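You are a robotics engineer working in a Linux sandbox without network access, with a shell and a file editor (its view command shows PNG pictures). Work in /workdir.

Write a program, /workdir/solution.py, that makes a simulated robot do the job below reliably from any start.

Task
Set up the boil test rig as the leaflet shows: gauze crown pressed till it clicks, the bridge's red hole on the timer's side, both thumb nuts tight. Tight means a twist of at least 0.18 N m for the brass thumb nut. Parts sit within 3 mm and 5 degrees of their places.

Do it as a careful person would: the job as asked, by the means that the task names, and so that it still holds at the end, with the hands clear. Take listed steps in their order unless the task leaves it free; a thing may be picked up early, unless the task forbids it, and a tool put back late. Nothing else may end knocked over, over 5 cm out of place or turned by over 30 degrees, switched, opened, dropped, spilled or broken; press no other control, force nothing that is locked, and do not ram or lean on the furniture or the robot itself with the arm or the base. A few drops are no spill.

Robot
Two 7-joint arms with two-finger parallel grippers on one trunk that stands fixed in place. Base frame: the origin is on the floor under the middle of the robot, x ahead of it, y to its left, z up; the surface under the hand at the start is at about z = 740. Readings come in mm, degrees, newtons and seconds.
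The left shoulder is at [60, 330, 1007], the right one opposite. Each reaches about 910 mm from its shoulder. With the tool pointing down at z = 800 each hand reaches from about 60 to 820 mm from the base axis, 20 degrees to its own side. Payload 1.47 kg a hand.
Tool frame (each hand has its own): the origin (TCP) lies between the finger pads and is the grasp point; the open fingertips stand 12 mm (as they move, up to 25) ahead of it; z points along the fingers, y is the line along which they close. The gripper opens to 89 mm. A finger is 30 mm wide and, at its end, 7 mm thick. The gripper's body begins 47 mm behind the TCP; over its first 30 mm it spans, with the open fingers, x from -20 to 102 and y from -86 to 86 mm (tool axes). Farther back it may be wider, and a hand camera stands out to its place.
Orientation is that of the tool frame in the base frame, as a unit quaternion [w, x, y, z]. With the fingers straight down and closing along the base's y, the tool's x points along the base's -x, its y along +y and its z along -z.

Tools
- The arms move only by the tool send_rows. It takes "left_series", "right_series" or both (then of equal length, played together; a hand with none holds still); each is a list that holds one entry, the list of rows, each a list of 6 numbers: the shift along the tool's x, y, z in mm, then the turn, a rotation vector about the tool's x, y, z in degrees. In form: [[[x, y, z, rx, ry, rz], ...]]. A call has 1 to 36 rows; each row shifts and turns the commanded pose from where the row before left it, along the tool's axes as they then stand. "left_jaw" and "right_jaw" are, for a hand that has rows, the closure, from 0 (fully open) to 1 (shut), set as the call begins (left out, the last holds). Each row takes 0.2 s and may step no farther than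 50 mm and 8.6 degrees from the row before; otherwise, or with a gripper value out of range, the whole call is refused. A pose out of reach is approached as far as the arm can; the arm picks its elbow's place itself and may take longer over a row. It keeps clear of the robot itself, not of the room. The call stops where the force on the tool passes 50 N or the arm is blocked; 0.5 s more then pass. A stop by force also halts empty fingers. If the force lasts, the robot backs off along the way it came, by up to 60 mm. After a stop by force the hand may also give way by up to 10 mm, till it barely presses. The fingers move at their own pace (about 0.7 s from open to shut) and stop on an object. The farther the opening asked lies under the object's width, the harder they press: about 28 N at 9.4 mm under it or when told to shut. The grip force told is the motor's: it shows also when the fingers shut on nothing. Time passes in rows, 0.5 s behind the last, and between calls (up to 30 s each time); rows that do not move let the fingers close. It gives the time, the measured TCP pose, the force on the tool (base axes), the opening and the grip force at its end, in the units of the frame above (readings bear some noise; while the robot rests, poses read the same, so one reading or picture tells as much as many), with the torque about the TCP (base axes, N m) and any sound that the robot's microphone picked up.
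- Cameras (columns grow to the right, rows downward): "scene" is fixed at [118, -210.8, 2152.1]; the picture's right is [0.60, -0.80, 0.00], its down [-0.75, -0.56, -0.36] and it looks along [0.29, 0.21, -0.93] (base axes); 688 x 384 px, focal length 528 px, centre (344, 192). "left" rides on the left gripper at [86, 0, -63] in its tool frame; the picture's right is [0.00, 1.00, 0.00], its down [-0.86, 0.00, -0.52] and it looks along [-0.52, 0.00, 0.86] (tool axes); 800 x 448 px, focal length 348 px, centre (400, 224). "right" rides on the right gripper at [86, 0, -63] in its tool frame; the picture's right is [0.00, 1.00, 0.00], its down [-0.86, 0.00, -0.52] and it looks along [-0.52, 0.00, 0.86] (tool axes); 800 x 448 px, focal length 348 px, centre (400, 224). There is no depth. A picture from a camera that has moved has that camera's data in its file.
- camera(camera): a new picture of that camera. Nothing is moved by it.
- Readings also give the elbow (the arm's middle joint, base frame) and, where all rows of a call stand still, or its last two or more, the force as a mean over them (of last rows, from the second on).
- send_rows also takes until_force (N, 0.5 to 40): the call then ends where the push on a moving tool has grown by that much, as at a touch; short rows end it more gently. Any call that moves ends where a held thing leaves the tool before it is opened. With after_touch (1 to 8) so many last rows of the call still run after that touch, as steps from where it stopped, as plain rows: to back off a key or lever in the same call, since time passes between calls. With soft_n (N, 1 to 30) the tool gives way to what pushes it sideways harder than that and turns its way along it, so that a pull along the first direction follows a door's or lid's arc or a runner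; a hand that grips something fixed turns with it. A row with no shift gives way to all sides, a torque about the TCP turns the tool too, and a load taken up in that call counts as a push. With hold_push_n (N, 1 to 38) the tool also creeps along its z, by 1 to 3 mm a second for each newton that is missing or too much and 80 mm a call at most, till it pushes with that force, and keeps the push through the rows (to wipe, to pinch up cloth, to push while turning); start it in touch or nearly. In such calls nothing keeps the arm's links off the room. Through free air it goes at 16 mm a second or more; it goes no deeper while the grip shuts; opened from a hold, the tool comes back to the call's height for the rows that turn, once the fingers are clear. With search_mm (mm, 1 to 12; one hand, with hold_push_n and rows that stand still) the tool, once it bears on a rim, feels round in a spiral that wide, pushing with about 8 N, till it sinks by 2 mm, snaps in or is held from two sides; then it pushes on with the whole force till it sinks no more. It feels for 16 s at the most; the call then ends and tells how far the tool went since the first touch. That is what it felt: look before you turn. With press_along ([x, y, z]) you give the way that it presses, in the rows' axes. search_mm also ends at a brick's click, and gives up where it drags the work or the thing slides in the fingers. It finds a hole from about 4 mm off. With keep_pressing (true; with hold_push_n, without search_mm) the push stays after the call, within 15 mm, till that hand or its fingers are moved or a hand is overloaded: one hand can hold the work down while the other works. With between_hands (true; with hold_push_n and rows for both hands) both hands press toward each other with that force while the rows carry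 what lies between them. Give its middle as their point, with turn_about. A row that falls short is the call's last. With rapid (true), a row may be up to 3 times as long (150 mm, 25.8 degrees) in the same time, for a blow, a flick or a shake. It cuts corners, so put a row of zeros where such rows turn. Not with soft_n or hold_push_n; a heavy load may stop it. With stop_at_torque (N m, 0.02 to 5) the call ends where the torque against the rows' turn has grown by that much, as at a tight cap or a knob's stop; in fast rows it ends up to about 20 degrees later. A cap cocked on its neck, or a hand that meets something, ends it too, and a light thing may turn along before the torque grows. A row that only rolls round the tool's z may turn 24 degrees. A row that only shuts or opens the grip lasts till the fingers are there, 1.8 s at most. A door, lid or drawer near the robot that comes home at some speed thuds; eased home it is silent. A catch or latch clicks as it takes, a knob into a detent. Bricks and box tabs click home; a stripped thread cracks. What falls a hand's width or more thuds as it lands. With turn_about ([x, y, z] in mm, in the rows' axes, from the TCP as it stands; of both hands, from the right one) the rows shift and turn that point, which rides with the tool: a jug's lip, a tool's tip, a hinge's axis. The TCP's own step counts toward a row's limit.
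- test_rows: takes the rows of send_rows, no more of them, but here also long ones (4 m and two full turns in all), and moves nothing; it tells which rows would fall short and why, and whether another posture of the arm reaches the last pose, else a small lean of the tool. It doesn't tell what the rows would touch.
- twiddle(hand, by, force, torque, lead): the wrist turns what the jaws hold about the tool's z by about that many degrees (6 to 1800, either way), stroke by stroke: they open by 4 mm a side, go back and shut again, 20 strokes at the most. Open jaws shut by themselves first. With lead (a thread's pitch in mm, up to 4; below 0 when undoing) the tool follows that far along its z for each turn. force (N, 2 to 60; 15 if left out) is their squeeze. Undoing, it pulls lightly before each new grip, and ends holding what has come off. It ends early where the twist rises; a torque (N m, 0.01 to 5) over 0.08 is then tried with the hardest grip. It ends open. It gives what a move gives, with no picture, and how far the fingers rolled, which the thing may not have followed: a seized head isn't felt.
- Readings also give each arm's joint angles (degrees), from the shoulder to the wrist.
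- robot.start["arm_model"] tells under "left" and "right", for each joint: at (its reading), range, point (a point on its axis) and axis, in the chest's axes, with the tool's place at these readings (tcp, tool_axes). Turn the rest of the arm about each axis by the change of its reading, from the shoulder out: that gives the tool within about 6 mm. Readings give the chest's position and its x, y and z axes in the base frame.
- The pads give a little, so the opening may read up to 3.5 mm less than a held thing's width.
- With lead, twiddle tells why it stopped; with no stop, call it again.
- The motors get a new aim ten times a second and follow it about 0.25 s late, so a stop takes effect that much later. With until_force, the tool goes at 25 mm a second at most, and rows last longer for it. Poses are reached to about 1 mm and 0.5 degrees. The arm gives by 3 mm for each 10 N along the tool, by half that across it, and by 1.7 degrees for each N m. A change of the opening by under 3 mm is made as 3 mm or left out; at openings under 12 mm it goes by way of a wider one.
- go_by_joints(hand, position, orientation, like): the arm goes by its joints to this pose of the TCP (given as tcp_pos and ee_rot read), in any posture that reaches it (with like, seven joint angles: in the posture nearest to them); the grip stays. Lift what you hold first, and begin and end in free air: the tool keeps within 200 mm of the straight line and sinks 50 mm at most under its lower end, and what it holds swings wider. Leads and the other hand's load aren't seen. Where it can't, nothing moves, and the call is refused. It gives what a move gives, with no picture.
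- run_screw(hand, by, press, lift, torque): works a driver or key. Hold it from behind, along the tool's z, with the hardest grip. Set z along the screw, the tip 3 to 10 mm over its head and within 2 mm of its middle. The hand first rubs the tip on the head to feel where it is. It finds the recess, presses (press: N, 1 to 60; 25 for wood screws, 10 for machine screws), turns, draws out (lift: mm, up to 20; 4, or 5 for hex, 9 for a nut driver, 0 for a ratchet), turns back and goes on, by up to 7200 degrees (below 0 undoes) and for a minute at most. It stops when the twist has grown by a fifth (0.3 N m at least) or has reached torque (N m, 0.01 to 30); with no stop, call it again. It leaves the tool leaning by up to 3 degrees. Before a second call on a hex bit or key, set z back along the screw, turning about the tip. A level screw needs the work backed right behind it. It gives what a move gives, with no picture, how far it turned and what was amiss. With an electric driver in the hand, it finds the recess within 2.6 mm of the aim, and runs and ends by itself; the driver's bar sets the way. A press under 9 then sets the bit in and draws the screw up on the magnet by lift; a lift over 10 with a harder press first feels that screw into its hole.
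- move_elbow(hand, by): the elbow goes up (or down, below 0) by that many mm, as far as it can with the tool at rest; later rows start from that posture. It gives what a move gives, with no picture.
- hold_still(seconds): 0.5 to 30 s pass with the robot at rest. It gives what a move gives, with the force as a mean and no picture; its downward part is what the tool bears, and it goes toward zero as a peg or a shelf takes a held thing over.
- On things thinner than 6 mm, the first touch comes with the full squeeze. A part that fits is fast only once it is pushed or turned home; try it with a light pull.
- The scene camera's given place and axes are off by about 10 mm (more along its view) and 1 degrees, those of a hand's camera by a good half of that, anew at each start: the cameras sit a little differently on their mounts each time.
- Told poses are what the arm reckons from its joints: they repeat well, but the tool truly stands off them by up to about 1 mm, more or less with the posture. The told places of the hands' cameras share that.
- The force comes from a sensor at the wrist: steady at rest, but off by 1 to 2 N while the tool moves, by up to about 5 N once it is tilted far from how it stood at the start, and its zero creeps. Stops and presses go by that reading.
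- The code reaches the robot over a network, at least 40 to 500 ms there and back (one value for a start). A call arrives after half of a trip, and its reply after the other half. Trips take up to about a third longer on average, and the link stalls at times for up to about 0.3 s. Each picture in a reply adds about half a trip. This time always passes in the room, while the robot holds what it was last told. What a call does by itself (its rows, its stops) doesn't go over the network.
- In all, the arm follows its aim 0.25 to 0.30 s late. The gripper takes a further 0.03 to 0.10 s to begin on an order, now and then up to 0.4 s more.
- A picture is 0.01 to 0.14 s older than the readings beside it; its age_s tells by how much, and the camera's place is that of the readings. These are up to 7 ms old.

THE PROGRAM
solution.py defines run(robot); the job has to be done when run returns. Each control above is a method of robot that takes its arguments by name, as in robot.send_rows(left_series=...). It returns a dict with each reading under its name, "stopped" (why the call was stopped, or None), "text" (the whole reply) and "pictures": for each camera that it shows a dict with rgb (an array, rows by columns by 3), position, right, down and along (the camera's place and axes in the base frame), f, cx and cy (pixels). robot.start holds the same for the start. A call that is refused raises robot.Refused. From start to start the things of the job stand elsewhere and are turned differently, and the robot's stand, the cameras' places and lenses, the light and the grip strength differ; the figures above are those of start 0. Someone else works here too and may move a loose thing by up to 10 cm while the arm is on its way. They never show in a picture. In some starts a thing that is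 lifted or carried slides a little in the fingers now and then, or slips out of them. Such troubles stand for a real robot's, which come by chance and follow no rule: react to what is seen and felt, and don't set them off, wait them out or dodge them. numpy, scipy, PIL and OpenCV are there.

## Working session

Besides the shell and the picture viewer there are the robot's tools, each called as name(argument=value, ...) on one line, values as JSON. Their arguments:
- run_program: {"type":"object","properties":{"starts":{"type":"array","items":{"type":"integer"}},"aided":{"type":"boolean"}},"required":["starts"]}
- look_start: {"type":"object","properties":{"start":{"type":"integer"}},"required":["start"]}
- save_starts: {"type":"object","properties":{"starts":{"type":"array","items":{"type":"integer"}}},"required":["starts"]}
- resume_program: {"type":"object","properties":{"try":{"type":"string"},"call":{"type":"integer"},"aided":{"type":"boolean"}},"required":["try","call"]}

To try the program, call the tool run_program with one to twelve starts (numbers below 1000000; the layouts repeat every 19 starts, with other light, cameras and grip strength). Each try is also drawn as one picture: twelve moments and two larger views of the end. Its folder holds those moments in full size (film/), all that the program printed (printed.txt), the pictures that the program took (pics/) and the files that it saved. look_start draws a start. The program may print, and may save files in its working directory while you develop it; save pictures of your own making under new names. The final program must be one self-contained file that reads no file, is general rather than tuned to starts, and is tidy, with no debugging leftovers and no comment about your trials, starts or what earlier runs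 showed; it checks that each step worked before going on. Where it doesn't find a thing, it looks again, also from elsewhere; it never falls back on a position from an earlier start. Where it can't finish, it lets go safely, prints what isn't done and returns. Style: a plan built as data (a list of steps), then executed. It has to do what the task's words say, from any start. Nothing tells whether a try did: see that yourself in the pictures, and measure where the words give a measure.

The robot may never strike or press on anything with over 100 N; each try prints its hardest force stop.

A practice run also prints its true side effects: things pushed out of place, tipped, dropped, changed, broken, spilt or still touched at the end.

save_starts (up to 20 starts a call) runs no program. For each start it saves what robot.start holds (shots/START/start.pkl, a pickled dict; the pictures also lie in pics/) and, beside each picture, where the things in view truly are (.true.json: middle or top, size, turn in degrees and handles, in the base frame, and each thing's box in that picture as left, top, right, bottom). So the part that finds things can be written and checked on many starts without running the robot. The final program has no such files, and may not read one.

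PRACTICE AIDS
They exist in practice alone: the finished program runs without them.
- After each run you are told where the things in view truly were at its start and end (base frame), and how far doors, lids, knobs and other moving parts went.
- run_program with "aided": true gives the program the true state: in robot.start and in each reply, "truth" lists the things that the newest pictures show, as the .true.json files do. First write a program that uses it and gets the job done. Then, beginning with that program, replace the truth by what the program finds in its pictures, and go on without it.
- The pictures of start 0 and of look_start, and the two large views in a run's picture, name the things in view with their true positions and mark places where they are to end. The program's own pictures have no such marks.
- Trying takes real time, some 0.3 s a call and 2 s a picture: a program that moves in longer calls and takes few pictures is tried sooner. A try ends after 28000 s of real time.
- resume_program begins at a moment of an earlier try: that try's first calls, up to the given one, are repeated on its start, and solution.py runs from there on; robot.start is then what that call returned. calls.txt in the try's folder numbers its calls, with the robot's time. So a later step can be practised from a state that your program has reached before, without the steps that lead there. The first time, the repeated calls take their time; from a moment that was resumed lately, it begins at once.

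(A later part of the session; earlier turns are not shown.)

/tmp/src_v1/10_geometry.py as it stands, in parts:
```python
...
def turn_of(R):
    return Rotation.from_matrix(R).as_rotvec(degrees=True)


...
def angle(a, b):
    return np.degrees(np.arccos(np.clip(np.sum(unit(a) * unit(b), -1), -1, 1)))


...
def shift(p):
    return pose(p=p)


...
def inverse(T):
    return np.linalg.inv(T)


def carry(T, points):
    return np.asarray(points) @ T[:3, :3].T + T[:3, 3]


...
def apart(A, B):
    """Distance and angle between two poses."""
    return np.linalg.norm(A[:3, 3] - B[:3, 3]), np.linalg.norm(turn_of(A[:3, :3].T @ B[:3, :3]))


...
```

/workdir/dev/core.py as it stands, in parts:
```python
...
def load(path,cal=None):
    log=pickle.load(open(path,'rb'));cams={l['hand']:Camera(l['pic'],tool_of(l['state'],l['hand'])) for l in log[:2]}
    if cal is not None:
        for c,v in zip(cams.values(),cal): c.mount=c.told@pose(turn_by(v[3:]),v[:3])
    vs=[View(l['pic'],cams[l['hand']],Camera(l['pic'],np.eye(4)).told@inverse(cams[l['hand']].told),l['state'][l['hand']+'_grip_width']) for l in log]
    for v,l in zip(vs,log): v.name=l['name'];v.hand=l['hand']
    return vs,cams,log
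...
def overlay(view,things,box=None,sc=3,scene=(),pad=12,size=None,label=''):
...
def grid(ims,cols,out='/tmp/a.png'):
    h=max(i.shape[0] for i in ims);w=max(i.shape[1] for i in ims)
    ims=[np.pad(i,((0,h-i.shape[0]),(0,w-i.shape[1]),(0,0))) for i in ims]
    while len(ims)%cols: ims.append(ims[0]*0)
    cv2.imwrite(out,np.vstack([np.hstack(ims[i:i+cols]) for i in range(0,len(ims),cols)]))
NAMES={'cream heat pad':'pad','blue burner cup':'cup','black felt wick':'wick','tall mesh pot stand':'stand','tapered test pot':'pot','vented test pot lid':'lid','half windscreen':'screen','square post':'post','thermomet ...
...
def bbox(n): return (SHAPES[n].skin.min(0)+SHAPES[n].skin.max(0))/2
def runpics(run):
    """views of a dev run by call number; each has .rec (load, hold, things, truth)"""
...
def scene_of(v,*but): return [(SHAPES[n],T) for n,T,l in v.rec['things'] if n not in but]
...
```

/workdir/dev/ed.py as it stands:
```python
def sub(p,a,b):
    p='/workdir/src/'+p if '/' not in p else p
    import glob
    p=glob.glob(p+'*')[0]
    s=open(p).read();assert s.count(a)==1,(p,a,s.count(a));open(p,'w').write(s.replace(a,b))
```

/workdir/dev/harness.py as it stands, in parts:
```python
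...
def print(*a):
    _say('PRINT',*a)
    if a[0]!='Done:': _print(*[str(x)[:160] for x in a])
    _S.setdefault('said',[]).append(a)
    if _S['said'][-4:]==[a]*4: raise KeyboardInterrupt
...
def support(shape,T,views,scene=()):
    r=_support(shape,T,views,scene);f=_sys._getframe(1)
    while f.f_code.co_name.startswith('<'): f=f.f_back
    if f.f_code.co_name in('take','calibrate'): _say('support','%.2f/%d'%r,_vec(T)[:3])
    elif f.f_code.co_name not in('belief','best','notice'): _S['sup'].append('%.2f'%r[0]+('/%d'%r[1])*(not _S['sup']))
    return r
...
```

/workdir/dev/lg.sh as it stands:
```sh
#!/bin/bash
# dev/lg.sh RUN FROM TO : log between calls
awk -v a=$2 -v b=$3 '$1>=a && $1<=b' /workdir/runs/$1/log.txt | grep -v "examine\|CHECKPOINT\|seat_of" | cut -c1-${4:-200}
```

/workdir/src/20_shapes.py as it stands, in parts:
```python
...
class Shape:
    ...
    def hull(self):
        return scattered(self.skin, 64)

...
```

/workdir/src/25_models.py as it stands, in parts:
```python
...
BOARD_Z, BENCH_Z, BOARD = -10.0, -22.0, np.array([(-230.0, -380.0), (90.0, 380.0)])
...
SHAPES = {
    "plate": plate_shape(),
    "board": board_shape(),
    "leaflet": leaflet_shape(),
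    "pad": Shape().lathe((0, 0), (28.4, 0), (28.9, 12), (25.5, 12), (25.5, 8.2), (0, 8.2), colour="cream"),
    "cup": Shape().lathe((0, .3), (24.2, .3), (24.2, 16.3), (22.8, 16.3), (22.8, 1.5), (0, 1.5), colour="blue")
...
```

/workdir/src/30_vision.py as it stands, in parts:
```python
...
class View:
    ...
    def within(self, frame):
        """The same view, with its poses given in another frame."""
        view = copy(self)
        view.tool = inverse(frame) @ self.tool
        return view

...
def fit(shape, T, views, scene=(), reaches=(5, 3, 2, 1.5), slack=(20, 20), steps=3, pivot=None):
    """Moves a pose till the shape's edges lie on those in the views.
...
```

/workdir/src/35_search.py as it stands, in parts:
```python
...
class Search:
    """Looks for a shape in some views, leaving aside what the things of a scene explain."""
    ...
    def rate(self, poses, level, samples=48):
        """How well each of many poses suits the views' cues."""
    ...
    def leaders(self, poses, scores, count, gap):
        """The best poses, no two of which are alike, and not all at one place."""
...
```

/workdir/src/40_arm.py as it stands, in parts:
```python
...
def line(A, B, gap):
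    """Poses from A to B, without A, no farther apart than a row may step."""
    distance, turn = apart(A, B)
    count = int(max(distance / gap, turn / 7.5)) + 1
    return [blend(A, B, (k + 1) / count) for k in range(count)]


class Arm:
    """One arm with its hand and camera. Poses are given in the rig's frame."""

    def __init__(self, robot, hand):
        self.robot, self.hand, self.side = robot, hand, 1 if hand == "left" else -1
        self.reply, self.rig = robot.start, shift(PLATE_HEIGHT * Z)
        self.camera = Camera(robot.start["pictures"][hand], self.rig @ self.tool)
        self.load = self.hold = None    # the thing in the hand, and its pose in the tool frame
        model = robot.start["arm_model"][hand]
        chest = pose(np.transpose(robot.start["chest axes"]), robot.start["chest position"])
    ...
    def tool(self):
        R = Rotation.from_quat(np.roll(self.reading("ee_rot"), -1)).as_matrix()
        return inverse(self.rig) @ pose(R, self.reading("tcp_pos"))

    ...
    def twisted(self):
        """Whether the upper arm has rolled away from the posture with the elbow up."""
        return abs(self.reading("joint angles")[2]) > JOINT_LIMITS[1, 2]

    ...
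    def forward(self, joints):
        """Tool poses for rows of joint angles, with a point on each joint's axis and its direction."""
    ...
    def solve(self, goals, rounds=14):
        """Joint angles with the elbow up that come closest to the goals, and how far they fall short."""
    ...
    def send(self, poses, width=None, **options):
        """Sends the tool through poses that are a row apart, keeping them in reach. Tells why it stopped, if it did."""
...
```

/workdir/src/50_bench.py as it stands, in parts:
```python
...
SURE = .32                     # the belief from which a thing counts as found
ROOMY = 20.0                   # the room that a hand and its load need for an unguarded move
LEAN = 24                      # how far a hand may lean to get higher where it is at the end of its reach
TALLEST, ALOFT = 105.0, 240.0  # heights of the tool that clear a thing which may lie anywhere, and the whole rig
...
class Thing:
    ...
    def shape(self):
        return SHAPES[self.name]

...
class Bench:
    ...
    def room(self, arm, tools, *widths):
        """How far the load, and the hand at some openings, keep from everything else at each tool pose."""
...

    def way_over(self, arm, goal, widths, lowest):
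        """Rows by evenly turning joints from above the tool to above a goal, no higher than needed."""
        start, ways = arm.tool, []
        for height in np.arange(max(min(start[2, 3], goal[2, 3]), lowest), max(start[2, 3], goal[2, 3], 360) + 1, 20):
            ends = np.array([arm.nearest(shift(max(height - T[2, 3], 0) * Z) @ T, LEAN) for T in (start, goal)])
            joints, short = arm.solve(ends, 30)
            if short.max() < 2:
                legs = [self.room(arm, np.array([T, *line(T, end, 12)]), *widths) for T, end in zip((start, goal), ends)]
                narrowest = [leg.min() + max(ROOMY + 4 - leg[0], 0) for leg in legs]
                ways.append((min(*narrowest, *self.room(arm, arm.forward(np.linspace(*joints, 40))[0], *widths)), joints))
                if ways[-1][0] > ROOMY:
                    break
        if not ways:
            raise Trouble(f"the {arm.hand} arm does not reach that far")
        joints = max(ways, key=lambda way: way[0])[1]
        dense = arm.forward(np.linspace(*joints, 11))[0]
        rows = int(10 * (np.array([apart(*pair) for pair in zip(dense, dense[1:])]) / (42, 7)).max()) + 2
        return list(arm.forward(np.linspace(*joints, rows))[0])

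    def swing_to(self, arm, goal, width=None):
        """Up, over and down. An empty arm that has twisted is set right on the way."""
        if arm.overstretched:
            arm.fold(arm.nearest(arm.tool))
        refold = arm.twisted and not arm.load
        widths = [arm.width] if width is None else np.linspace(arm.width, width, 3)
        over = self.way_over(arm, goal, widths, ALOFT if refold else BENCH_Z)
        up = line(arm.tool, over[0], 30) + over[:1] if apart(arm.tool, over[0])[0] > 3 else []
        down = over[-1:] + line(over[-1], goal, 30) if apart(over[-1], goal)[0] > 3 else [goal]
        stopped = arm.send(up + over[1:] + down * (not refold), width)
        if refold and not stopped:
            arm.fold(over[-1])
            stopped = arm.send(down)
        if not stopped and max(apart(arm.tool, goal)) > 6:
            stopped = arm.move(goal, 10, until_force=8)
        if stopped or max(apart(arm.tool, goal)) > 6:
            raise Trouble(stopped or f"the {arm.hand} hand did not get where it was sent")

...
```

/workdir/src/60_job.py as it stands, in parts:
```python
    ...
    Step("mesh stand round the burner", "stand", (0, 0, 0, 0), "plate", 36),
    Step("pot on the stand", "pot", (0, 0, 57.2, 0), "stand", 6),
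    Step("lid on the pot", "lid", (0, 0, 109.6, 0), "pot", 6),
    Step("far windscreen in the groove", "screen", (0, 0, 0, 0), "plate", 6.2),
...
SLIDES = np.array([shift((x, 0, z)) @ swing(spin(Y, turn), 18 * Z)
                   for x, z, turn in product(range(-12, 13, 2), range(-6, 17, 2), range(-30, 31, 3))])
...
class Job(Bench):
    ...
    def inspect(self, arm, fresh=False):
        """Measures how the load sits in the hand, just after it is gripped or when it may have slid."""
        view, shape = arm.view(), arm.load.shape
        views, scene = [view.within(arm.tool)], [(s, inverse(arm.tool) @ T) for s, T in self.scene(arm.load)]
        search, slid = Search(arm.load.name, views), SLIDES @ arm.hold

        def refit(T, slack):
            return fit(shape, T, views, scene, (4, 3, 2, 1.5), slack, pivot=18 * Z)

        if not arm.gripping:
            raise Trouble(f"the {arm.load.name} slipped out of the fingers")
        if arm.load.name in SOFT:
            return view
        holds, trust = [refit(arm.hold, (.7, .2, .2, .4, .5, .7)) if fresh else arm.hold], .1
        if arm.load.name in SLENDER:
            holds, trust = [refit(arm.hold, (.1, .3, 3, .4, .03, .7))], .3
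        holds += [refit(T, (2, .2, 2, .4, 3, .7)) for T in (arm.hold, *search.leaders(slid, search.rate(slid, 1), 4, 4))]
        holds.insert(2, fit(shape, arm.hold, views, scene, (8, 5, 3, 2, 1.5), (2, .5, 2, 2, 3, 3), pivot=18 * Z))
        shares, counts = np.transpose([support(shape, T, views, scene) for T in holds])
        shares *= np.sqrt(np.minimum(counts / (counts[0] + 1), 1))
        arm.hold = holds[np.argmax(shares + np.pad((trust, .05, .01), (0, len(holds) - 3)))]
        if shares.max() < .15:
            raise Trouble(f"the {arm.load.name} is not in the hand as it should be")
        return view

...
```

```bash
cd /workdir; OMP_NUM_THREADS=1 python3 - <<'E' 2>&1 | head -40
exec(open('/workdir/dev/core.py').read())
P=runpics('026_start22')
v=P[567];r=v.rec;tool=r['tool'];hold=r['hold'];shape=SHAPES['timer']
views=[v.within(tool)];scene=[(SHAPES[n],inverse(tool)@T) for n,T,l in r['things'] if n!='timer']
t=[t for t in r['truth'] if 'timer' in t['name']][0];T=r['rig']@tool
print('true centre in tool',carry(inverse(T),t['centre']),'held',carry(hold,bbox('timer')),t['tilt'])
s=Search('timer',views);slid=SLIDES@hold;sc=s.rate(slid,1)
par=np.array(list(product(range(-12, 13, 2), range(-6, 17, 2), range(-30, 31, 3))))
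for lev in (0,1,2):
    sc=s.rate(slid,lev);o=np.argsort(-sc)[:8];print(lev,[(tuple(par[i].tolist()),round(sc[i],2)) for i in o])
sc=s.rate(slid,1)
ims=[]
for L in s.leaders(slid,sc,12,4):
    F=fit(shape,L,views,scene,(4,3,2,1.5),(2,.2,2,.4,3,.7),pivot=18*Z)
    print(carry(L,bbox('timer')),carry(F,bbox('timer')),turn_of(F[:3,:3]@hold[:3,:3].T),'%.2f %d'%support(shape,F,views,scene),'belief %.2f'%s.rate(F[None],2)[0])
    ims.append(overlay(views[0],[(shape,F)],(320,225,500,350),2,scene))
grid(ims,4)
E
```

```text
true centre in tool [ 3.57  0.26 27.88] held [ 2.77  0.08 22.12] 2
0 [((-10, 6, 30), np.float64(0.4)), ((-12, 8, 30), np.float64(0.4)), ((-8, 4, 30), np.float64(0.4)), ((0, -6, 30), np.float64(0.39)), ((-6, 2, 30), np.float64(0.38)), ((-4, 0, 30), np.float64(0.38)), ((8, 10, 30), np.float64(0.37)), ((-2, -2, 30), np.float64(0.37))]
1 [((8, 10, 30), np.float64(0.38)), ((6, 12, 30), np.float64(0.38)), ((-12, 8, 30), np.float64(0.37)), ((0, -6, 30), np.float64(0.37)), ((-10, 6, 30), np.float64(0.36)), ((4, 14, 30), np.float64(0.35)), ((10, 8, 30), np.float64(0.35)), ((-2, -6, 30), np.float64(0.35))]
2 [((6, 12, 30), np.float64(0.32)), ((8, 10, 30), np.float64(0.32)), ((4, 14, 30), np.float64(0.31)), ((-8, 2, 30), np.float64(0.31)), ((2, 16, 30), np.float64(0.3)), ((10, 8, 30), np.float64(0.3)), ((-2, -4, 30), np.float64(0.3)), ((-6, 0, 30), np.float64(0.3))]
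[12.46  0.08 30.19] [12.39  0.15 29.98] [-0.06 30.89  0.14] 0.22 82 belief 0.27
[-7.54  0.08 28.19] [-7.11  0.06 28.89] [-0.01 30.35  0.02] 0.11 60 belief 0.22
[ 4.46  0.08 14.19] [ 3.96  0.08 13.58] [ 0.   30.55 -0.  ] 0.26 61 belief 0.36
[ 8.46  0.08 34.19] [ 8.49  0.1  34.  ] [-0.02 31.54  0.04] 0.34 76 belief 0.34
[-1.54  0.08 20.19] [-1.59  0.08 19.57] [ 0.01 30.02 -0.02] 0.28 61 belief 0.34
[-1.23  0.08 32.12] [ 0.66  0.09 30.37] [ 0.02  2.25 -0.07] 0.30 177 belief 0.23
[16.46  0.08 26.19] [16.45  0.27 26.09] [-0.22 29.84  0.4 ] 0.25 93 belief 0.30
[-9.91  0.08 38.5 ] [-9.6   0.12 38.21] [-0.02 -6.22 -0.08] 0.28 182 belief 0.17
[-7.66  0.08 38.95] [-5.99  0.13 38.18] [ -0.03 -28.26  -0.2 ] 0.20 173 belief 0.20
[-11.41   0.08  32.93] [-11.6    0.02  32.86] [  0.07 -24.79  -0.11] 0.21 182 belief 0.15
[-9.23  0.08 38.12] [-8.7   0.03 38.07] [ 0.04 -1.11  0.06] 0.29 182 belief 0.14
```

View /tmp/a.png

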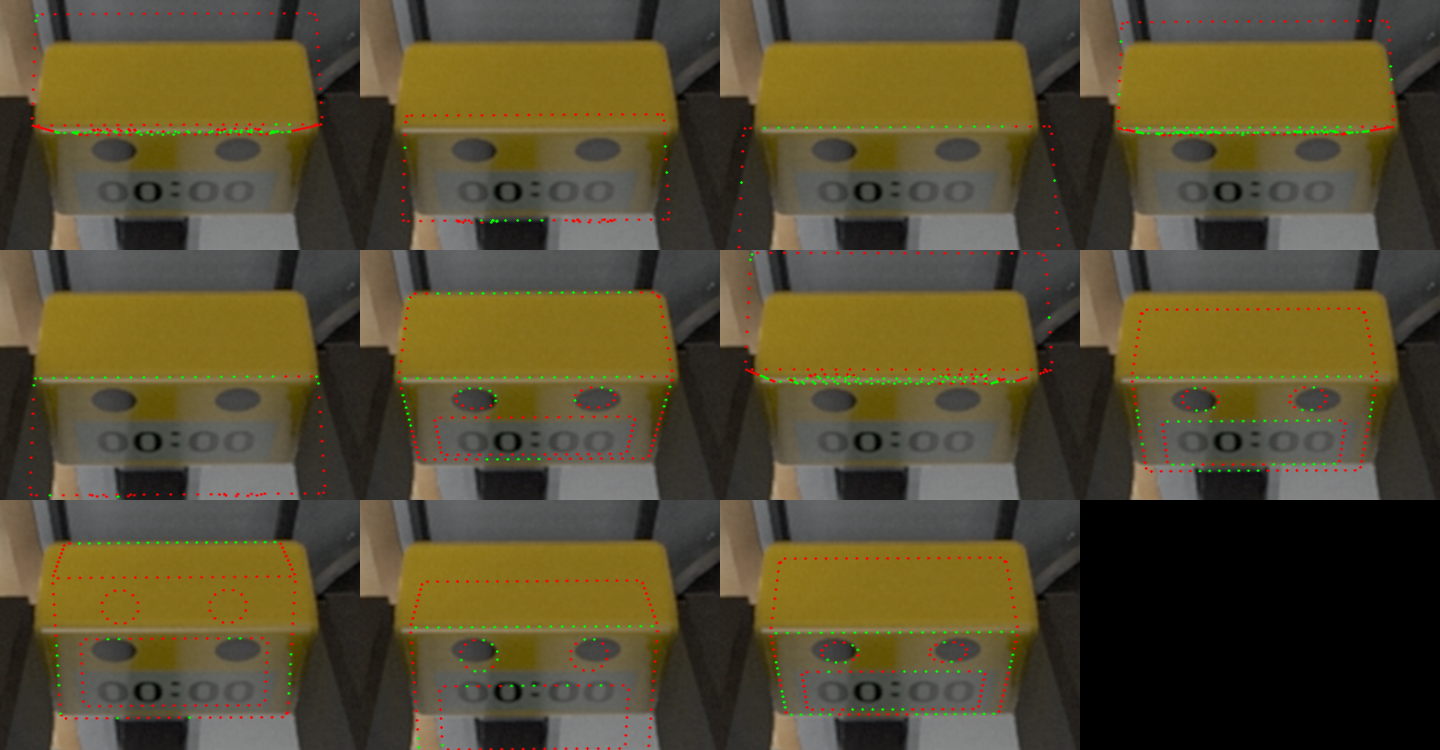

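```bash
cd /workdir; cat > dev/ins2.py <<'E'
"""dev/ins2.py RUN... : replays every in-hand fit from the recorded prior hold; prints the bad ones and those that changed"""
import re
exec(open('/workdir/dev/core.py').read())
np.set_printoptions(precision=1)
errs=[];t0=time.time()
for run in sys.argv[1:]:
    P=runpics(run);prev=None
    class A:
        gripping=True
        def view(s): return s.v
    a=A();j=Job.__new__(Job)
    for r in P.recs:
        if r['load'] and r['load']!='wick':
            fresh=prev!=r['load']
            if fresh: a.hold=r['hold']
            before=a.hold
            a.v=P[r['n']];a.tool=r['tool'];j.things=[Thing(n,U) for n,U,l in r['things']]
            if fresh: k=min((i for i,t in enumerate(j.things) if t.name==r['load']),key=lambda i:apart(j.things[i].pose,a.tool@a.hold)[0])
            a.load=j.things[k];tr=''
            try: j.inspect(a,fresh)
            except Trouble as e: tr='TROUBLE'
            T=r['rig']@a.tool;c=carry(T@a.hold,bbox(r['load']));ts=[t for t in r['truth'] or [] if NAMES.get(t['name'])==r['load']]
            if ts:
                t=min(ts,key=lambda t:np.linalg.norm(c-t['centre']));e=(c-t['centre'])@T[:3,:3];errs.append(np.linalg.norm(e))
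                d=carry(a.hold,bbox(r['load']))-carry(before,bbox(r['load']))
                if errs[-1]>3.2 or tr or (np.linalg.norm(d)>2.5 and not fresh): print(run,r['n'],r['load'],tr,'err',e,'t%.0f/%d'%(angle((T@a.hold)[:3,2],Z),t['tilt']),'moved',d,'%.0f'%turn_of(a.hold[:3,:3]@before[:3,:3].T)[1],'g',-a.tool[2,:3],flush=True)
        prev=r['load']
errs=np.array(errs);print(len(errs),'mean %.2f'%errs.mean(),'>3.2:',(errs>3.2).sum(),'time %.0f'%(time.time()-t0))
E
export OMP_NUM_THREADS=1; (python3 dev/ins2.py 024_start{0,4,7,8} 025_start{1,11,17,7} > /tmp/old1.txt 2>&1 &  python3 dev/ins2.py 026_start{22,28,31,32,33,34,35,37} > /tmp/old2.txt 2>&1; wait); cat /tmp/old1.txt /tmp/old2.txt | cut -c1-170 | head -70
```

```text
024_start0 254 screen  err [ 1.8 -0.7  1. ] t8/8 moved [-5.4 -0.4 -3. ] -8 g [0.1 0.  1. ]
024_start0 325 post  err [-1.8  0.7  2.8] t0/0 moved [0.  0.  0.3] 0 g [-0.4 -0.   0.9]
024_start0 393 nut  err [90.2 39.6  0.1] t0/0 moved [0.5 0.  0. ] -0 g [-0.  0.  1.]
024_start0 395 nut  err [ 89.6  39.2 -28.8] t2/0 moved [-1.   0.   0.9] -2 g [-0.  0.  1.]
024_start0 398 nut  err [ 140.3  120.3 -197.7] t2/0 moved [0. 0. 0.] 0 g [-0. -0.  1.]
024_start8 274 lid  err [-0.4  0.4 -3.2] t0/0 moved [0. 0. 0.] 0 g [0.1 0.  1. ]
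024_start8 483 nut  err [-190.3   -0.8  -36.9] t3/0 moved [0. 0. 0.] 0 g [ 0. -0.  1.]
025_start11 530 blue  err [-10.1  -0.6   2.7] t171/180 moved [-9.5 -0.6  3.3] 9 g [-0.7  0.   0.7]
025_start11 532 blue  err [-16.3  -1.1  -1.6] t164/180 moved [-6.3 -0.1 -4.1] 7 g [-0.7  0.   0.7]
025_start17 285 screen  err [ 1.1 -2.  -4.7] t88/90 moved [ 0.4  0.3 -6.5] 2 g [-0.2 -0.2  0.9]
025_start17 287 screen  err [-0.  -0.9 -1.2] t90/90 moved [-0.8  1.5  3.5] -2 g [-0.2 -0.2  0.9]
025_start17 475 nut  err [-187.2 -208.3  159.2] t2/0 moved [-0.3 -0.   0.6] -2 g [ 0. -0.  1.]
025_start17 477 nut  err [-186.7 -207.8  128.6] t2/0 moved [0. 0. 0.] 0 g [ 0. -0.  1.]
025_start17 480 nut  err [-190.5    0.3  -35.9] t2/0 moved [0. 0. 0.] 0 g [-0.  0.  1.]
025_start17 601 timer  err [ 2.2 -1.3 -2.6] t2/0 moved [ 0.1  0.  -0.3] 0 g [ 0.7 -0.   0.7]
025_start7 321 screen  err [-1.  -0.7  0.8] t0/0 moved [-1.5  0.4  2.9] -0 g [-0. -0.  1.]
443 mean 4.41 >3.2: 13 time 172
026_start22 436 nut  err [-242.3  141.8  158.9] t0/0 moved [0.3 0.1 0. ] -0 g [-0. -0.  1.]
026_start22 438 nut  err [-242.9  142.6  130.1] t2/0 moved [-1.   0.1  1. ] -2 g [-0. -0.  1.]
026_start22 441 nut  err [-191.8   -0.5  -36.3] t2/0 moved [-0.6 -0.   0.4] -0 g [-0.  0.  1.]
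026_start22 567 timer  err [-13.2  -0.1  10.3] t6/2 moved [-12.4   0.   16.1] -6 g [0.2 0.  1. ]
026_start28 140 cup  err [ 0.8  0.7 -2.3] t1/3 moved [ 1.6 -0.  -2. ] 1 g [0.2 0.  1. ]
026_start28 468 nut  err [-217.7  275.3  183.8] t0/0 moved [-0.2 -0.  -0. ] -0 g [ 0.1 -0.   1. ]
026_start28 470 nut  err [-222.5  275.2  154.1] t2/0 moved [-0.6  0.   0.4] -2 g [ 0.1 -0.   1. ]
026_start28 473 nut  err [-194.3    0.3  -19.4] t2/0 moved [0. 0. 0.] 0 g [0.1 0.  1. ]
026_start31 111 cup  err [ 2.2  0.1 -4.3] t1/0 moved [0. 0. 0.] 0 g [-0.1  0.   1. ]
026_start31 290 screen  err [-2.8  2.3  2.3] t4/4 moved [-1.3  1.1  0.1] -1 g [-0.5 -0.   0.8]
026_start31 292 screen  err [-3.8  1.2  2. ] t1/1 moved [-0.3 -0.1 -0.7] -1 g [-0.5  0.1  0.8]
026_start32 485 nut  err [128.8  41.5  -3. ] t2/0 moved [-0.1  0.1  0.4] -1 g [0. 0. 1.]
026_start32 487 nut  err [129.3  40.7 -33.5] t2/0 moved [0. 0. 0.] 0 g [0. 0. 1.]
026_start32 490 nut  err [  73.8  164.2 -199.1] t1/0 moved [0. 0. 0.] 0 g [-0.  0.  1.]
026_start33 398 nut  err [ 106.4  244.4 -206.9] t1/0 moved [ 0.2 -0.  -0.5] 3 g [-0. -0.  1.]
026_start34 470 nut  err [-188.9    1.1  -37.4] t2/0 moved [0. 0. 0.] 0 g [-0. -0.  1.]
026_start37 456 nut  err [ 301.6 -119.1   55.8] t25/0 moved [ 0.9  0.  -0.8] -1 g [0.4 0.1 0.9]
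026_start37 458 nut  err [ 289.2 -121.3   28.5] t25/0 moved [0. 0. 0.] 0 g [0.4 0.1 0.9]
026_start37 461 nut  err [-182.3  -50.9  -39.3] t1/0 moved [0. 0. 0.] 0 g [-0. -0.  1.]
026_start37 507 blue  err [ 3.4 -0.4  4.9] t174/180 moved [ 2.9 -0.1  4.9] -6 g [-0.7 -0.   0.7]
026_start37 509 blue  err [3.3 0.  4.6] t174/180 moved [0. 0. 0.] 0 g [-0.7 -0.   0.7]
399 mean 10.49 >3.2: 20 time 154
```

```bash
cd /workdir; cp -r src /tmp/src_026; python3 - <<'E'
exec(open('/workdir/dev/ed.py').read())
sub('60','''        search, slid = Search(arm.load.name, views), SLIDES @ arm.hold

        def refit(T, slack):
            return fit(shape, T, views, scene, (4, 3, 2, 1.5), slack, pivot=18 * Z)
''','''        search, slid = Search(arm.load.name, views), SLIDES @ arm.hold

        def refit(T, slack):
            return fit(shape, T, views, scene, (4, 3, 2, 1.5), slack, pivot=18 * Z)

        def stray(poses):
            change = np.array(poses) - arm.hold
            return np.linalg.norm(change[:, :3, :3] @ shape.hull[:24].T + change[:, :3, 3:], axis=1).mean(1)
''')
sub('60','''        holds += [refit(T, (2, .2, 2, .4, 3, .7)) for T in (arm.hold, *search.leaders(slid, search.rate(slid, 1), 4, 4))]
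''','''        sunk = shift(np.outer((0, 3, 6, 9), -arm.tool[2, :3] * (1, 0, 1))) @ arm.hold
        likely = search.leaders(slid, search.rate(slid, 1) - stray(slid) / 150, 4, 4)
        holds += [refit(T, (2, .2, 2, .4, 3, .7)) for T in (*sunk, *likely)]
''')
sub('60','''np.argmax(shares + np.pad((trust, .05, .01), (0, len(holds) - 3)))]''','''np.argmax(shares + np.pad((trust, .05, .01), (0, len(holds) - 3)) - stray(holds) / 250)]''')
E
sed -i "s/if ts:/if ts and min(np.linalg.norm(c-t['centre']) for t in ts)<60:/" dev/ins2.py
export OMP_NUM_THREADS=1; (python3 dev/ins2.py 024_start{0,4,7,8} 025_start{1,11,17,7} > /tmp/new1.txt 2>&1 &  python3 dev/ins2.py 026_start{22,28,31,32,33,34,35,37} > /tmp/new2.txt 2>&1; wait); cat /tmp/new1.txt /tmp/new2.txt | cut -c1-170 | head -50
```

```text
024_start0 254 screen  err [ 1.8 -0.7  1. ] t8/8 moved [-5.4 -0.4 -3. ] -8 g [0.1 0.  1. ]
024_start0 325 post  err [-1.8  0.7  2.8] t0/0 moved [0.  0.  0.3] 0 g [-0.4 -0.   0.9]
024_start8 274 lid  err [-0.4  0.4 -3.2] t0/0 moved [0. 0. 0.] 0 g [0.1 0.  1. ]
025_start17 285 screen  err [ 1.1 -2.  -4.7] t88/90 moved [ 0.4  0.3 -6.5] 2 g [-0.2 -0.2  0.9]
025_start17 287 screen  err [-0.  -0.9 -1.2] t90/90 moved [-0.8  1.5  3.5] -2 g [-0.2 -0.2  0.9]
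025_start17 601 timer  err [ 2.2 -1.3 -2.6] t2/0 moved [ 0.1  0.  -0.3] 0 g [ 0.7 -0.   0.7]
436 mean 1.01 >3.2: 4 time 175
026_start22 567 timer  err [-0.3 -0.1 -2.4] t6/2 moved [0.5 0.1 3.4] -6 g [0.2 0.  1. ]
026_start28 140 cup  err [ 0.8  0.7 -2.3] t1/3 moved [ 1.6 -0.  -2. ] 1 g [0.2 0.  1. ]
026_start31 111 cup  err [ 2.2  0.1 -4.3] t1/0 moved [0. 0. 0.] 0 g [-0.1  0.   1. ]
026_start31 290 screen  err [ 0.5  1.2 -0.7] t3/4 moved [ 2.   0.  -2.9] -0 g [-0.5 -0.   0.8]
026_start31 292 screen  err [-2.8  0.4  5.7] t3/1 moved [-2.6  0.2  6.1] 2 g [-0.5  0.1  0.8]
026_start37 507 blue  err [ 4.6 -0.4  2.5] t171/180 moved [ 4.2 -0.1  2.5] -9 g [-0.7 -0.   0.7]
026_start37 509 blue  err [4.5 0.  2.2] t171/180 moved [0. 0. 0.] 0 g [-0.7 -0.   0.7]
385 mean 1.18 >3.2: 4 time 163
```

```bash
cd /workdir; dev/lg.sh 026_start31 100 114 200; dev/lg.sh 026_start31 280 299 200; OMP_NUM_THREADS=1 python3 - <<'E' 2>&1 | head -40
exec(open('/workdir/dev/core.py').read())
P=runpics('026_start31');ims=[]
for n in (107,109,111,288,290,292):
    try: v=P[n]
    except Exception as e: print(n,e);continue
    r=v.rec
    if not r['load']: continue
    t=[t for t in r['truth'] if NAMES.get(t['name'])==r['load']];T=r['rig']@r['tool']
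    print(n,[carry(inverse(T),x['centre']) for x in t],carry(r['hold'],bbox(r['load'])))
    ims.append(overlay(v,[(SHAPES[r['load']],r['tool']@r['hold'])],(220,60,580,448),1.2,scene_of(v,r['load']),label=str(n)))
grid(ims,3)
E
```

```text
 102 < locate 3views <cup [-206.5 321.1 -3.7] t0>err[-0. -0.5 0.2] t0/0
 102 > take Move(left cup c3.5 w52 p-8 lean8/8 seat) [263s/606s]
 104 support 0.53/241 [-206.3 321.9 -10.3]
 105 . l until_force=5 p [-205. 323.3 19.3] F [-0.4 0.1 -0.1] w 66.0 0.0
 106 . l left_jaw=0.52 p [-204.8 323.4 19.5] F [-0.3 0.1 -0.2] w 51.6 23.0
 107 < inspect [0.8 2.3 29.7 105.7 -137.8 7.3] err[-0.2 0.4 -0.8] t0/0 0.43/247 0.44 0.44 0.25 0.42 0.27 0.37
 108 . l until_force=12 p [-204.5 324. 50.2] F [-0.5 -0.2 -0.4] w 51.6 23.3
 109 < inspect [0.9 1.9 30.3 105.9 -138. 6.9] err[0.1 0.2 -0.7] t0/0 0.39/247 0.44 0.45 0.41 0.25 0.25 0.25
 109 > insert Move(left cup c3.5 w52 p-8 lean8/8 seat) 'burner cup on ' [281s/625s]
 111 < inspect [0.9 1.9 30.3 105.9 -138. 6.9] err[1.3 -0.9 4.5] t1/0 0.41/248 0.44 0.46 0.43 0.39 0.25 0.29
 112 . l until_force=3.0 p [-2.2 2.3 38. ] F [-0.5 0.3 0. ] w 51.6 22.5 stopped in row 9 TOUCH
 112 < lower -0.30 
 113 . l left_jaw=0.26 p [-2.3 2.3 37.9] F [-0.5 0.3 -0.3] w 65.2 0.1
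 281 < locate 3views <screen [112.9 269.6 29.9] t7>err[0.2 -1. 0.2] t7/8
 281 > take Move(left screen c5.8 w3 p-32 lean25/32 seat) [734s/1101s]
 283 support 0.62/122 [114.2 234.6 -16.2]
 284 . l until_force=5 p [155.6 280.7 80.1] F [0.4 0.3 -0.6] w 16.4 0.1
 285 . l left_jaw=1.0 p [155.5 280.6 79.7] F [0.6 0.4 -0.8] w 3.6 24.8
 286 < inspect [44.1 -39. 97.2 53.3 -140.7 15.6] err[0.7 0.4 -2.3] t6/8 0.13/91 0.13 0.26 0.22 0.19 0.21 0.22
 287 . l until_force=12 p [154.7 280.5 110.5] F [0.3 0.2 -1. ] w 3.6 25.0
 288 < inspect [43.7 -38.2 100.7 53.5 -140.9 19.2] err[-0.7 0.7 -3.1] t8/8 0.20/89 0.28 0.37 0.24 0.19 0.23 0.19
 288 > insert Move(left screen c5.8 w3 p-32 lean25/32 seat) 'near windscree' [747s/1115s]
 290 < inspect [43.4 -38.2 102.6 52.2 -140.4 20.9] err[0.6 -2.5 -3.5] t4/4 0.32/86 0.39 0.62 0.59 0.51 0.21 0.21
 291 . l until_force=4.0 p [-44.1 37.1 130.3] F [-0.6 0.4 -1.5] w 3.6 25.2
 292 < inspect [43.4 -38.1 102.3 52.2 -139.8 21.1] err[-1. -2.2 -3.9] t1/1 0.31/24 0.48 0.47 0.44 0.44 0.32 0.33
 293 . l until_force=3.0 p [-43.4 38.3 104.1] F [-0.6 0.4 -0.9] w 3.6 25.4 stopped in row 9 TOUCH
 293 < lower 1.72 
 294 . l left_jaw=0.9 p [-43.3 38.3 104.1] F [-0.7 0.2 -1.2] w 8.0 0.0
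 299 < check <screen [-38.8 -0.2 43.4] t0> off 0.9 0.6 err[0.9 -1.1 0.2] t0/0 0.43/378 0.32 0.48 0.35 0.48 0.46 0.50
 299 PRINT Done: near windscreen in the groove
 299 > do 'left post in i' [776s/1148s]
107 [array([-0.16, -0.21, 20.86])] [-0.69 -0.01 21.54]
109 [array([-0.29,  0.29, 21.55])] [-0.55  0.22 21.55]
111 [array([-3.01,  0.26, 26.34])] [-0.8   0.34 22.04]
288 [array([-41.97,  39.57,  37.13]), array([ 48.  , 291.02, 103.53])] [-42.6   37.9   38.33]
290 [array([-42.61,  38.19,  37.26]), array([-54.86,  78.69, 154.76])] [-44.04  39.37  39.47]
292 [array([-41.9 ,  39.19,  36.92]), array([-16.64,  85.13,  86.92])] [-45.38  40.5   39.53]
```

View /tmp/a.png

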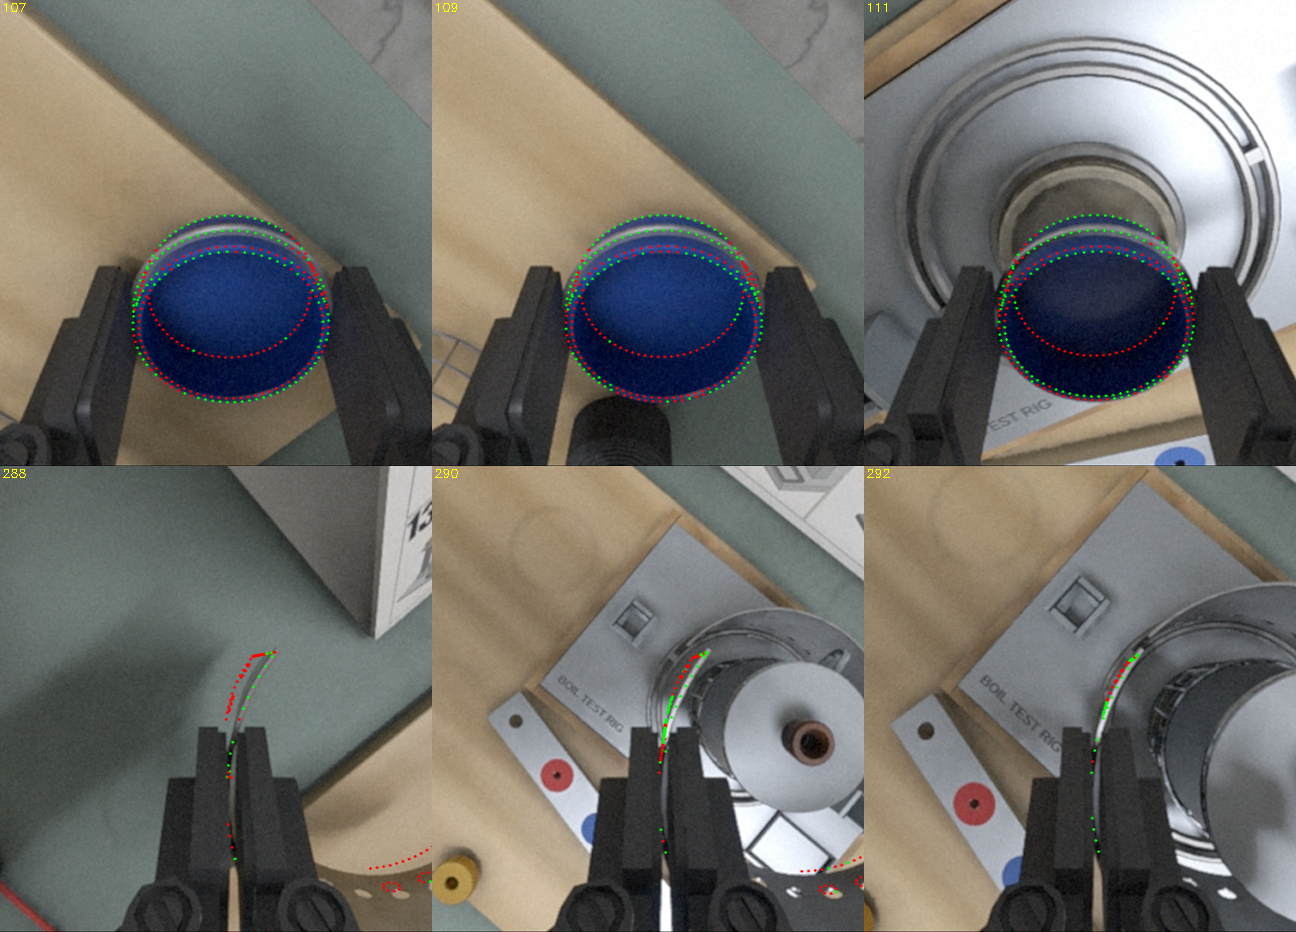

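```bash
cd /workdir; python3 - <<'E'
exec(open('/workdir/dev/ed.py').read())
sub('60','''        arm.hold = holds[np.argmax(shares + np.pad((trust, .05, .01), (0, len(holds) - 3)) - stray(holds) / 250)]''',
'''        favour = np.pad((trust, .05, .01), (0, len(holds) - 3)) - .7 * stray(holds) / (counts[0] + 10)
        arm.hold = holds[np.argmax(shares + favour)]''')
sub('60','(0, 0, 57.2, 0)','(0, 0, 56.3, 0)')
sub('60','(0, 0, 109.6, 0)','(0, 0, 108.6, 0)')
sub('50','''ROOMY = 20.0                   # the room that a hand and its load need for an unguarded move
''','''ROOMY, NARROW = 20.0, 12.0     # the room that a hand and its load want across the bench, and on the way up or down
''')
sub('50','''    def way_over(self, arm, goal, widths, lowest):
        """Rows by evenly turning joints from above the tool to above a goal, no higher than needed."""
        start, ways = arm.tool, []
        for height in''','''    def foot(self, arm, tool, widths):
        """The pose, no farther back along the fingers than needed, from which the way straight up is free."""
        feet = tool @ shift(np.outer(range(0, 100, 14), -Z))
        shafts = shift(np.outer(range(0, 200, 14), Z)) @ feet[:, None]
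        rooms = self.room(arm, shafts.reshape(-1, 4, 4), *widths).reshape(len(feet), -1)
        rooms[:, 0] = np.minimum.accumulate([NARROW, *np.where(arm.solve(feet[1:])[1] < .5, rooms[1:, 0], -np.inf)])
        return feet[rooms.min(1).argmax()]

    def way_over(self, arm, start, goal, widths, lowest):
        """Rows by evenly turning joints from above a start to above a goal, no higher than needed."""
        ways = []
        for height in''')
sub('50','''                legs = [self.room(arm, np.array([T, *line(T, end, 12)]), *widths) for T, end in zip((start, goal), ends)]
                narrowest = [leg.min() + max(ROOMY + 4 - leg[0], 0) for leg in legs]
                ways.append((min(*narrowest, *self.room(arm, arm.forward(np.linspace(*joints, 40))[0], *widths)), joints))
                if ways[-1][0] > ROOMY:
                    break
''','''                legs = [self.room(arm, np.array([T, *line(T, end, 12)]), *openings)
                        for T, end, openings in zip((start, goal), ends, (widths[:1], widths))]
                across = self.room(arm, arm.forward(np.linspace(*joints, 40))[0], *widths).min()
                lacks = np.array([*(min(leg[0], NARROW) - leg.min() for leg in legs), ROOMY - across])
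                ways.append((np.square(np.maximum(lacks, 0)).sum(), joints))
                if ways[-1][0] < 1:
                    break
''')
sub('50','''        joints = max(ways, key=lambda way: way[0])[1]''','''        joints = min(ways, key=lambda way: way[0])[1]''')
sub('50','''        """Up, over and down. An empty arm that has twisted is set right on the way."""''',
'''        """Out, up, over, down and in. The fingers are set aloft, and so is an empty arm that has twisted."""''')
sub('50','''        over = self.way_over(arm, goal, widths, ALOFT if refold else BENCH_Z)
        up = line(arm.tool, over[0], 30) + over[:1] if apart(arm.tool, over[0])[0] > 3 else []
        down = over[-1:] + line(over[-1], goal, 30) if apart(over[-1], goal)[0] > 3 else [goal]
        stopped = arm.send(up + over[1:] + down * (not refold), width)
''','''        start, end = self.foot(arm, arm.tool, widths[:1]), self.foot(arm, goal, widths)
        over = self.way_over(arm, start, end, widths, ALOFT if refold else BENCH_Z)
        up, down, stopped = corners(arm.tool, start, over[0]), corners(over[-1], end, goal)[:-1] or [goal], None
        if up and np.ptp(widths) > 3:
            up, stopped = [], arm.send(up)
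        stopped = stopped or arm.send(up + over[1:] + (over[-1:] + down) * (not refold), width)
''')
sub('40','''class Arm:
''','''def corners(*poses):
    """Straight stretches from pose to pose, each with a pause at its end so that the corner is not cut."""
    return [T for A, B in zip(poses, poses[1:]) if apart(A, B)[0] > 3 for T in (*line(A, B, 30), B)]


class Arm:
''')
E
sed -n '/def foot/,/def glance/p' src/50_bench.py
```

```text
    def foot(self, arm, tool, widths):
        """The pose, no farther back along the fingers than needed, from which the way straight up is free."""
        feet = tool @ shift(np.outer(range(0, 100, 14), -Z))
        shafts = shift(np.outer(range(0, 200, 14), Z)) @ feet[:, None]
        rooms = self.room(arm, shafts.reshape(-1, 4, 4), *widths).reshape(len(feet), -1)
        rooms[:, 0] = np.minimum.accumulate([NARROW, *np.where(arm.solve(feet[1:])[1] < .5, rooms[1:, 0], -np.inf)])
        return feet[rooms.min(1).argmax()]

    def way_over(self, arm, start, goal, widths, lowest):
        """Rows by evenly turning joints from above a start to above a goal, no higher than needed."""
        ways = []
        for height in np.arange(max(min(start[2, 3], goal[2, 3]), lowest), max(start[2, 3], goal[2, 3], 360) + 1, 20):
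            ends = np.array([arm.nearest(shift(max(height - T[2, 3], 0) * Z) @ T, LEAN) for T in (start, goal)])
            joints, short = arm.solve(ends, 30)
            if short.max() < 2:
                legs = [self.room(arm, np.array([T, *line(T, end, 12)]), *openings)
                        for T, end, openings in zip((start, goal), ends, (widths[:1], widths))]
                across = self.room(arm, arm.forward(np.linspace(*joints, 40))[0], *widths).min()
                lacks = np.array([*(min(leg[0], NARROW) - leg.min() for leg in legs), ROOMY - across])
                ways.append((np.square(np.maximum(lacks, 0)).sum(), joints))
                if ways[-1][0] < 1:
                    break
        if not ways:
            raise Trouble(f"the {arm.hand} arm does not reach that far")
        joints = min(ways, key=lambda way: way[0])[1]
        dense = arm.forward(np.linspace(*joints, 11))[0]
        rows = int(10 * (np.array([apart(*pair) for pair in zip(dense, dense[1:])]) / (42, 7)).max()) + 2
        return list(arm.forward(np.linspace(*joints, rows))[0])

    def swing_to(self, arm, goal, width=None):
        """Out, up, over, down and in. The fingers are set aloft, and so is an empty arm that has twisted."""
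        if arm.overstretched:
            arm.fold(arm.nearest(arm.tool))
        refold = arm.twisted and not arm.load
        widths = [arm.width] if width is None else np.linspace(arm.width, width, 3)
        start, end = self.foot(arm, arm.tool, widths[:1]), self.foot(arm, goal, widths)
        over = self.way_over(arm, start, end, widths, ALOFT if refold else BENCH_Z)
        up, down, stopped = corners(arm.tool, start, over[0]), corners(over[-1], end, goal)[:-1] or [goal], None
        if up and np.ptp(widths) > 3:
            up, stopped = [], arm.send(up)
        stopped = stopped or arm.send(up + over[1:] + (over[-1:] + down) * (not refold), width)
        if refold and not stopped:
            arm.fold(over[-1])
            stopped = arm.send(down)
        if not stopped and max(apart(arm.tool, goal)) > 6:
            stopped = arm.move(goal, 10, until_force=8)
        if stopped or max(apart(arm.tool, goal)) > 6:
            raise Trouble(stopped or f"the {arm.hand} hand did not get where it was sent")

    def glance(self, arm, tool):
```

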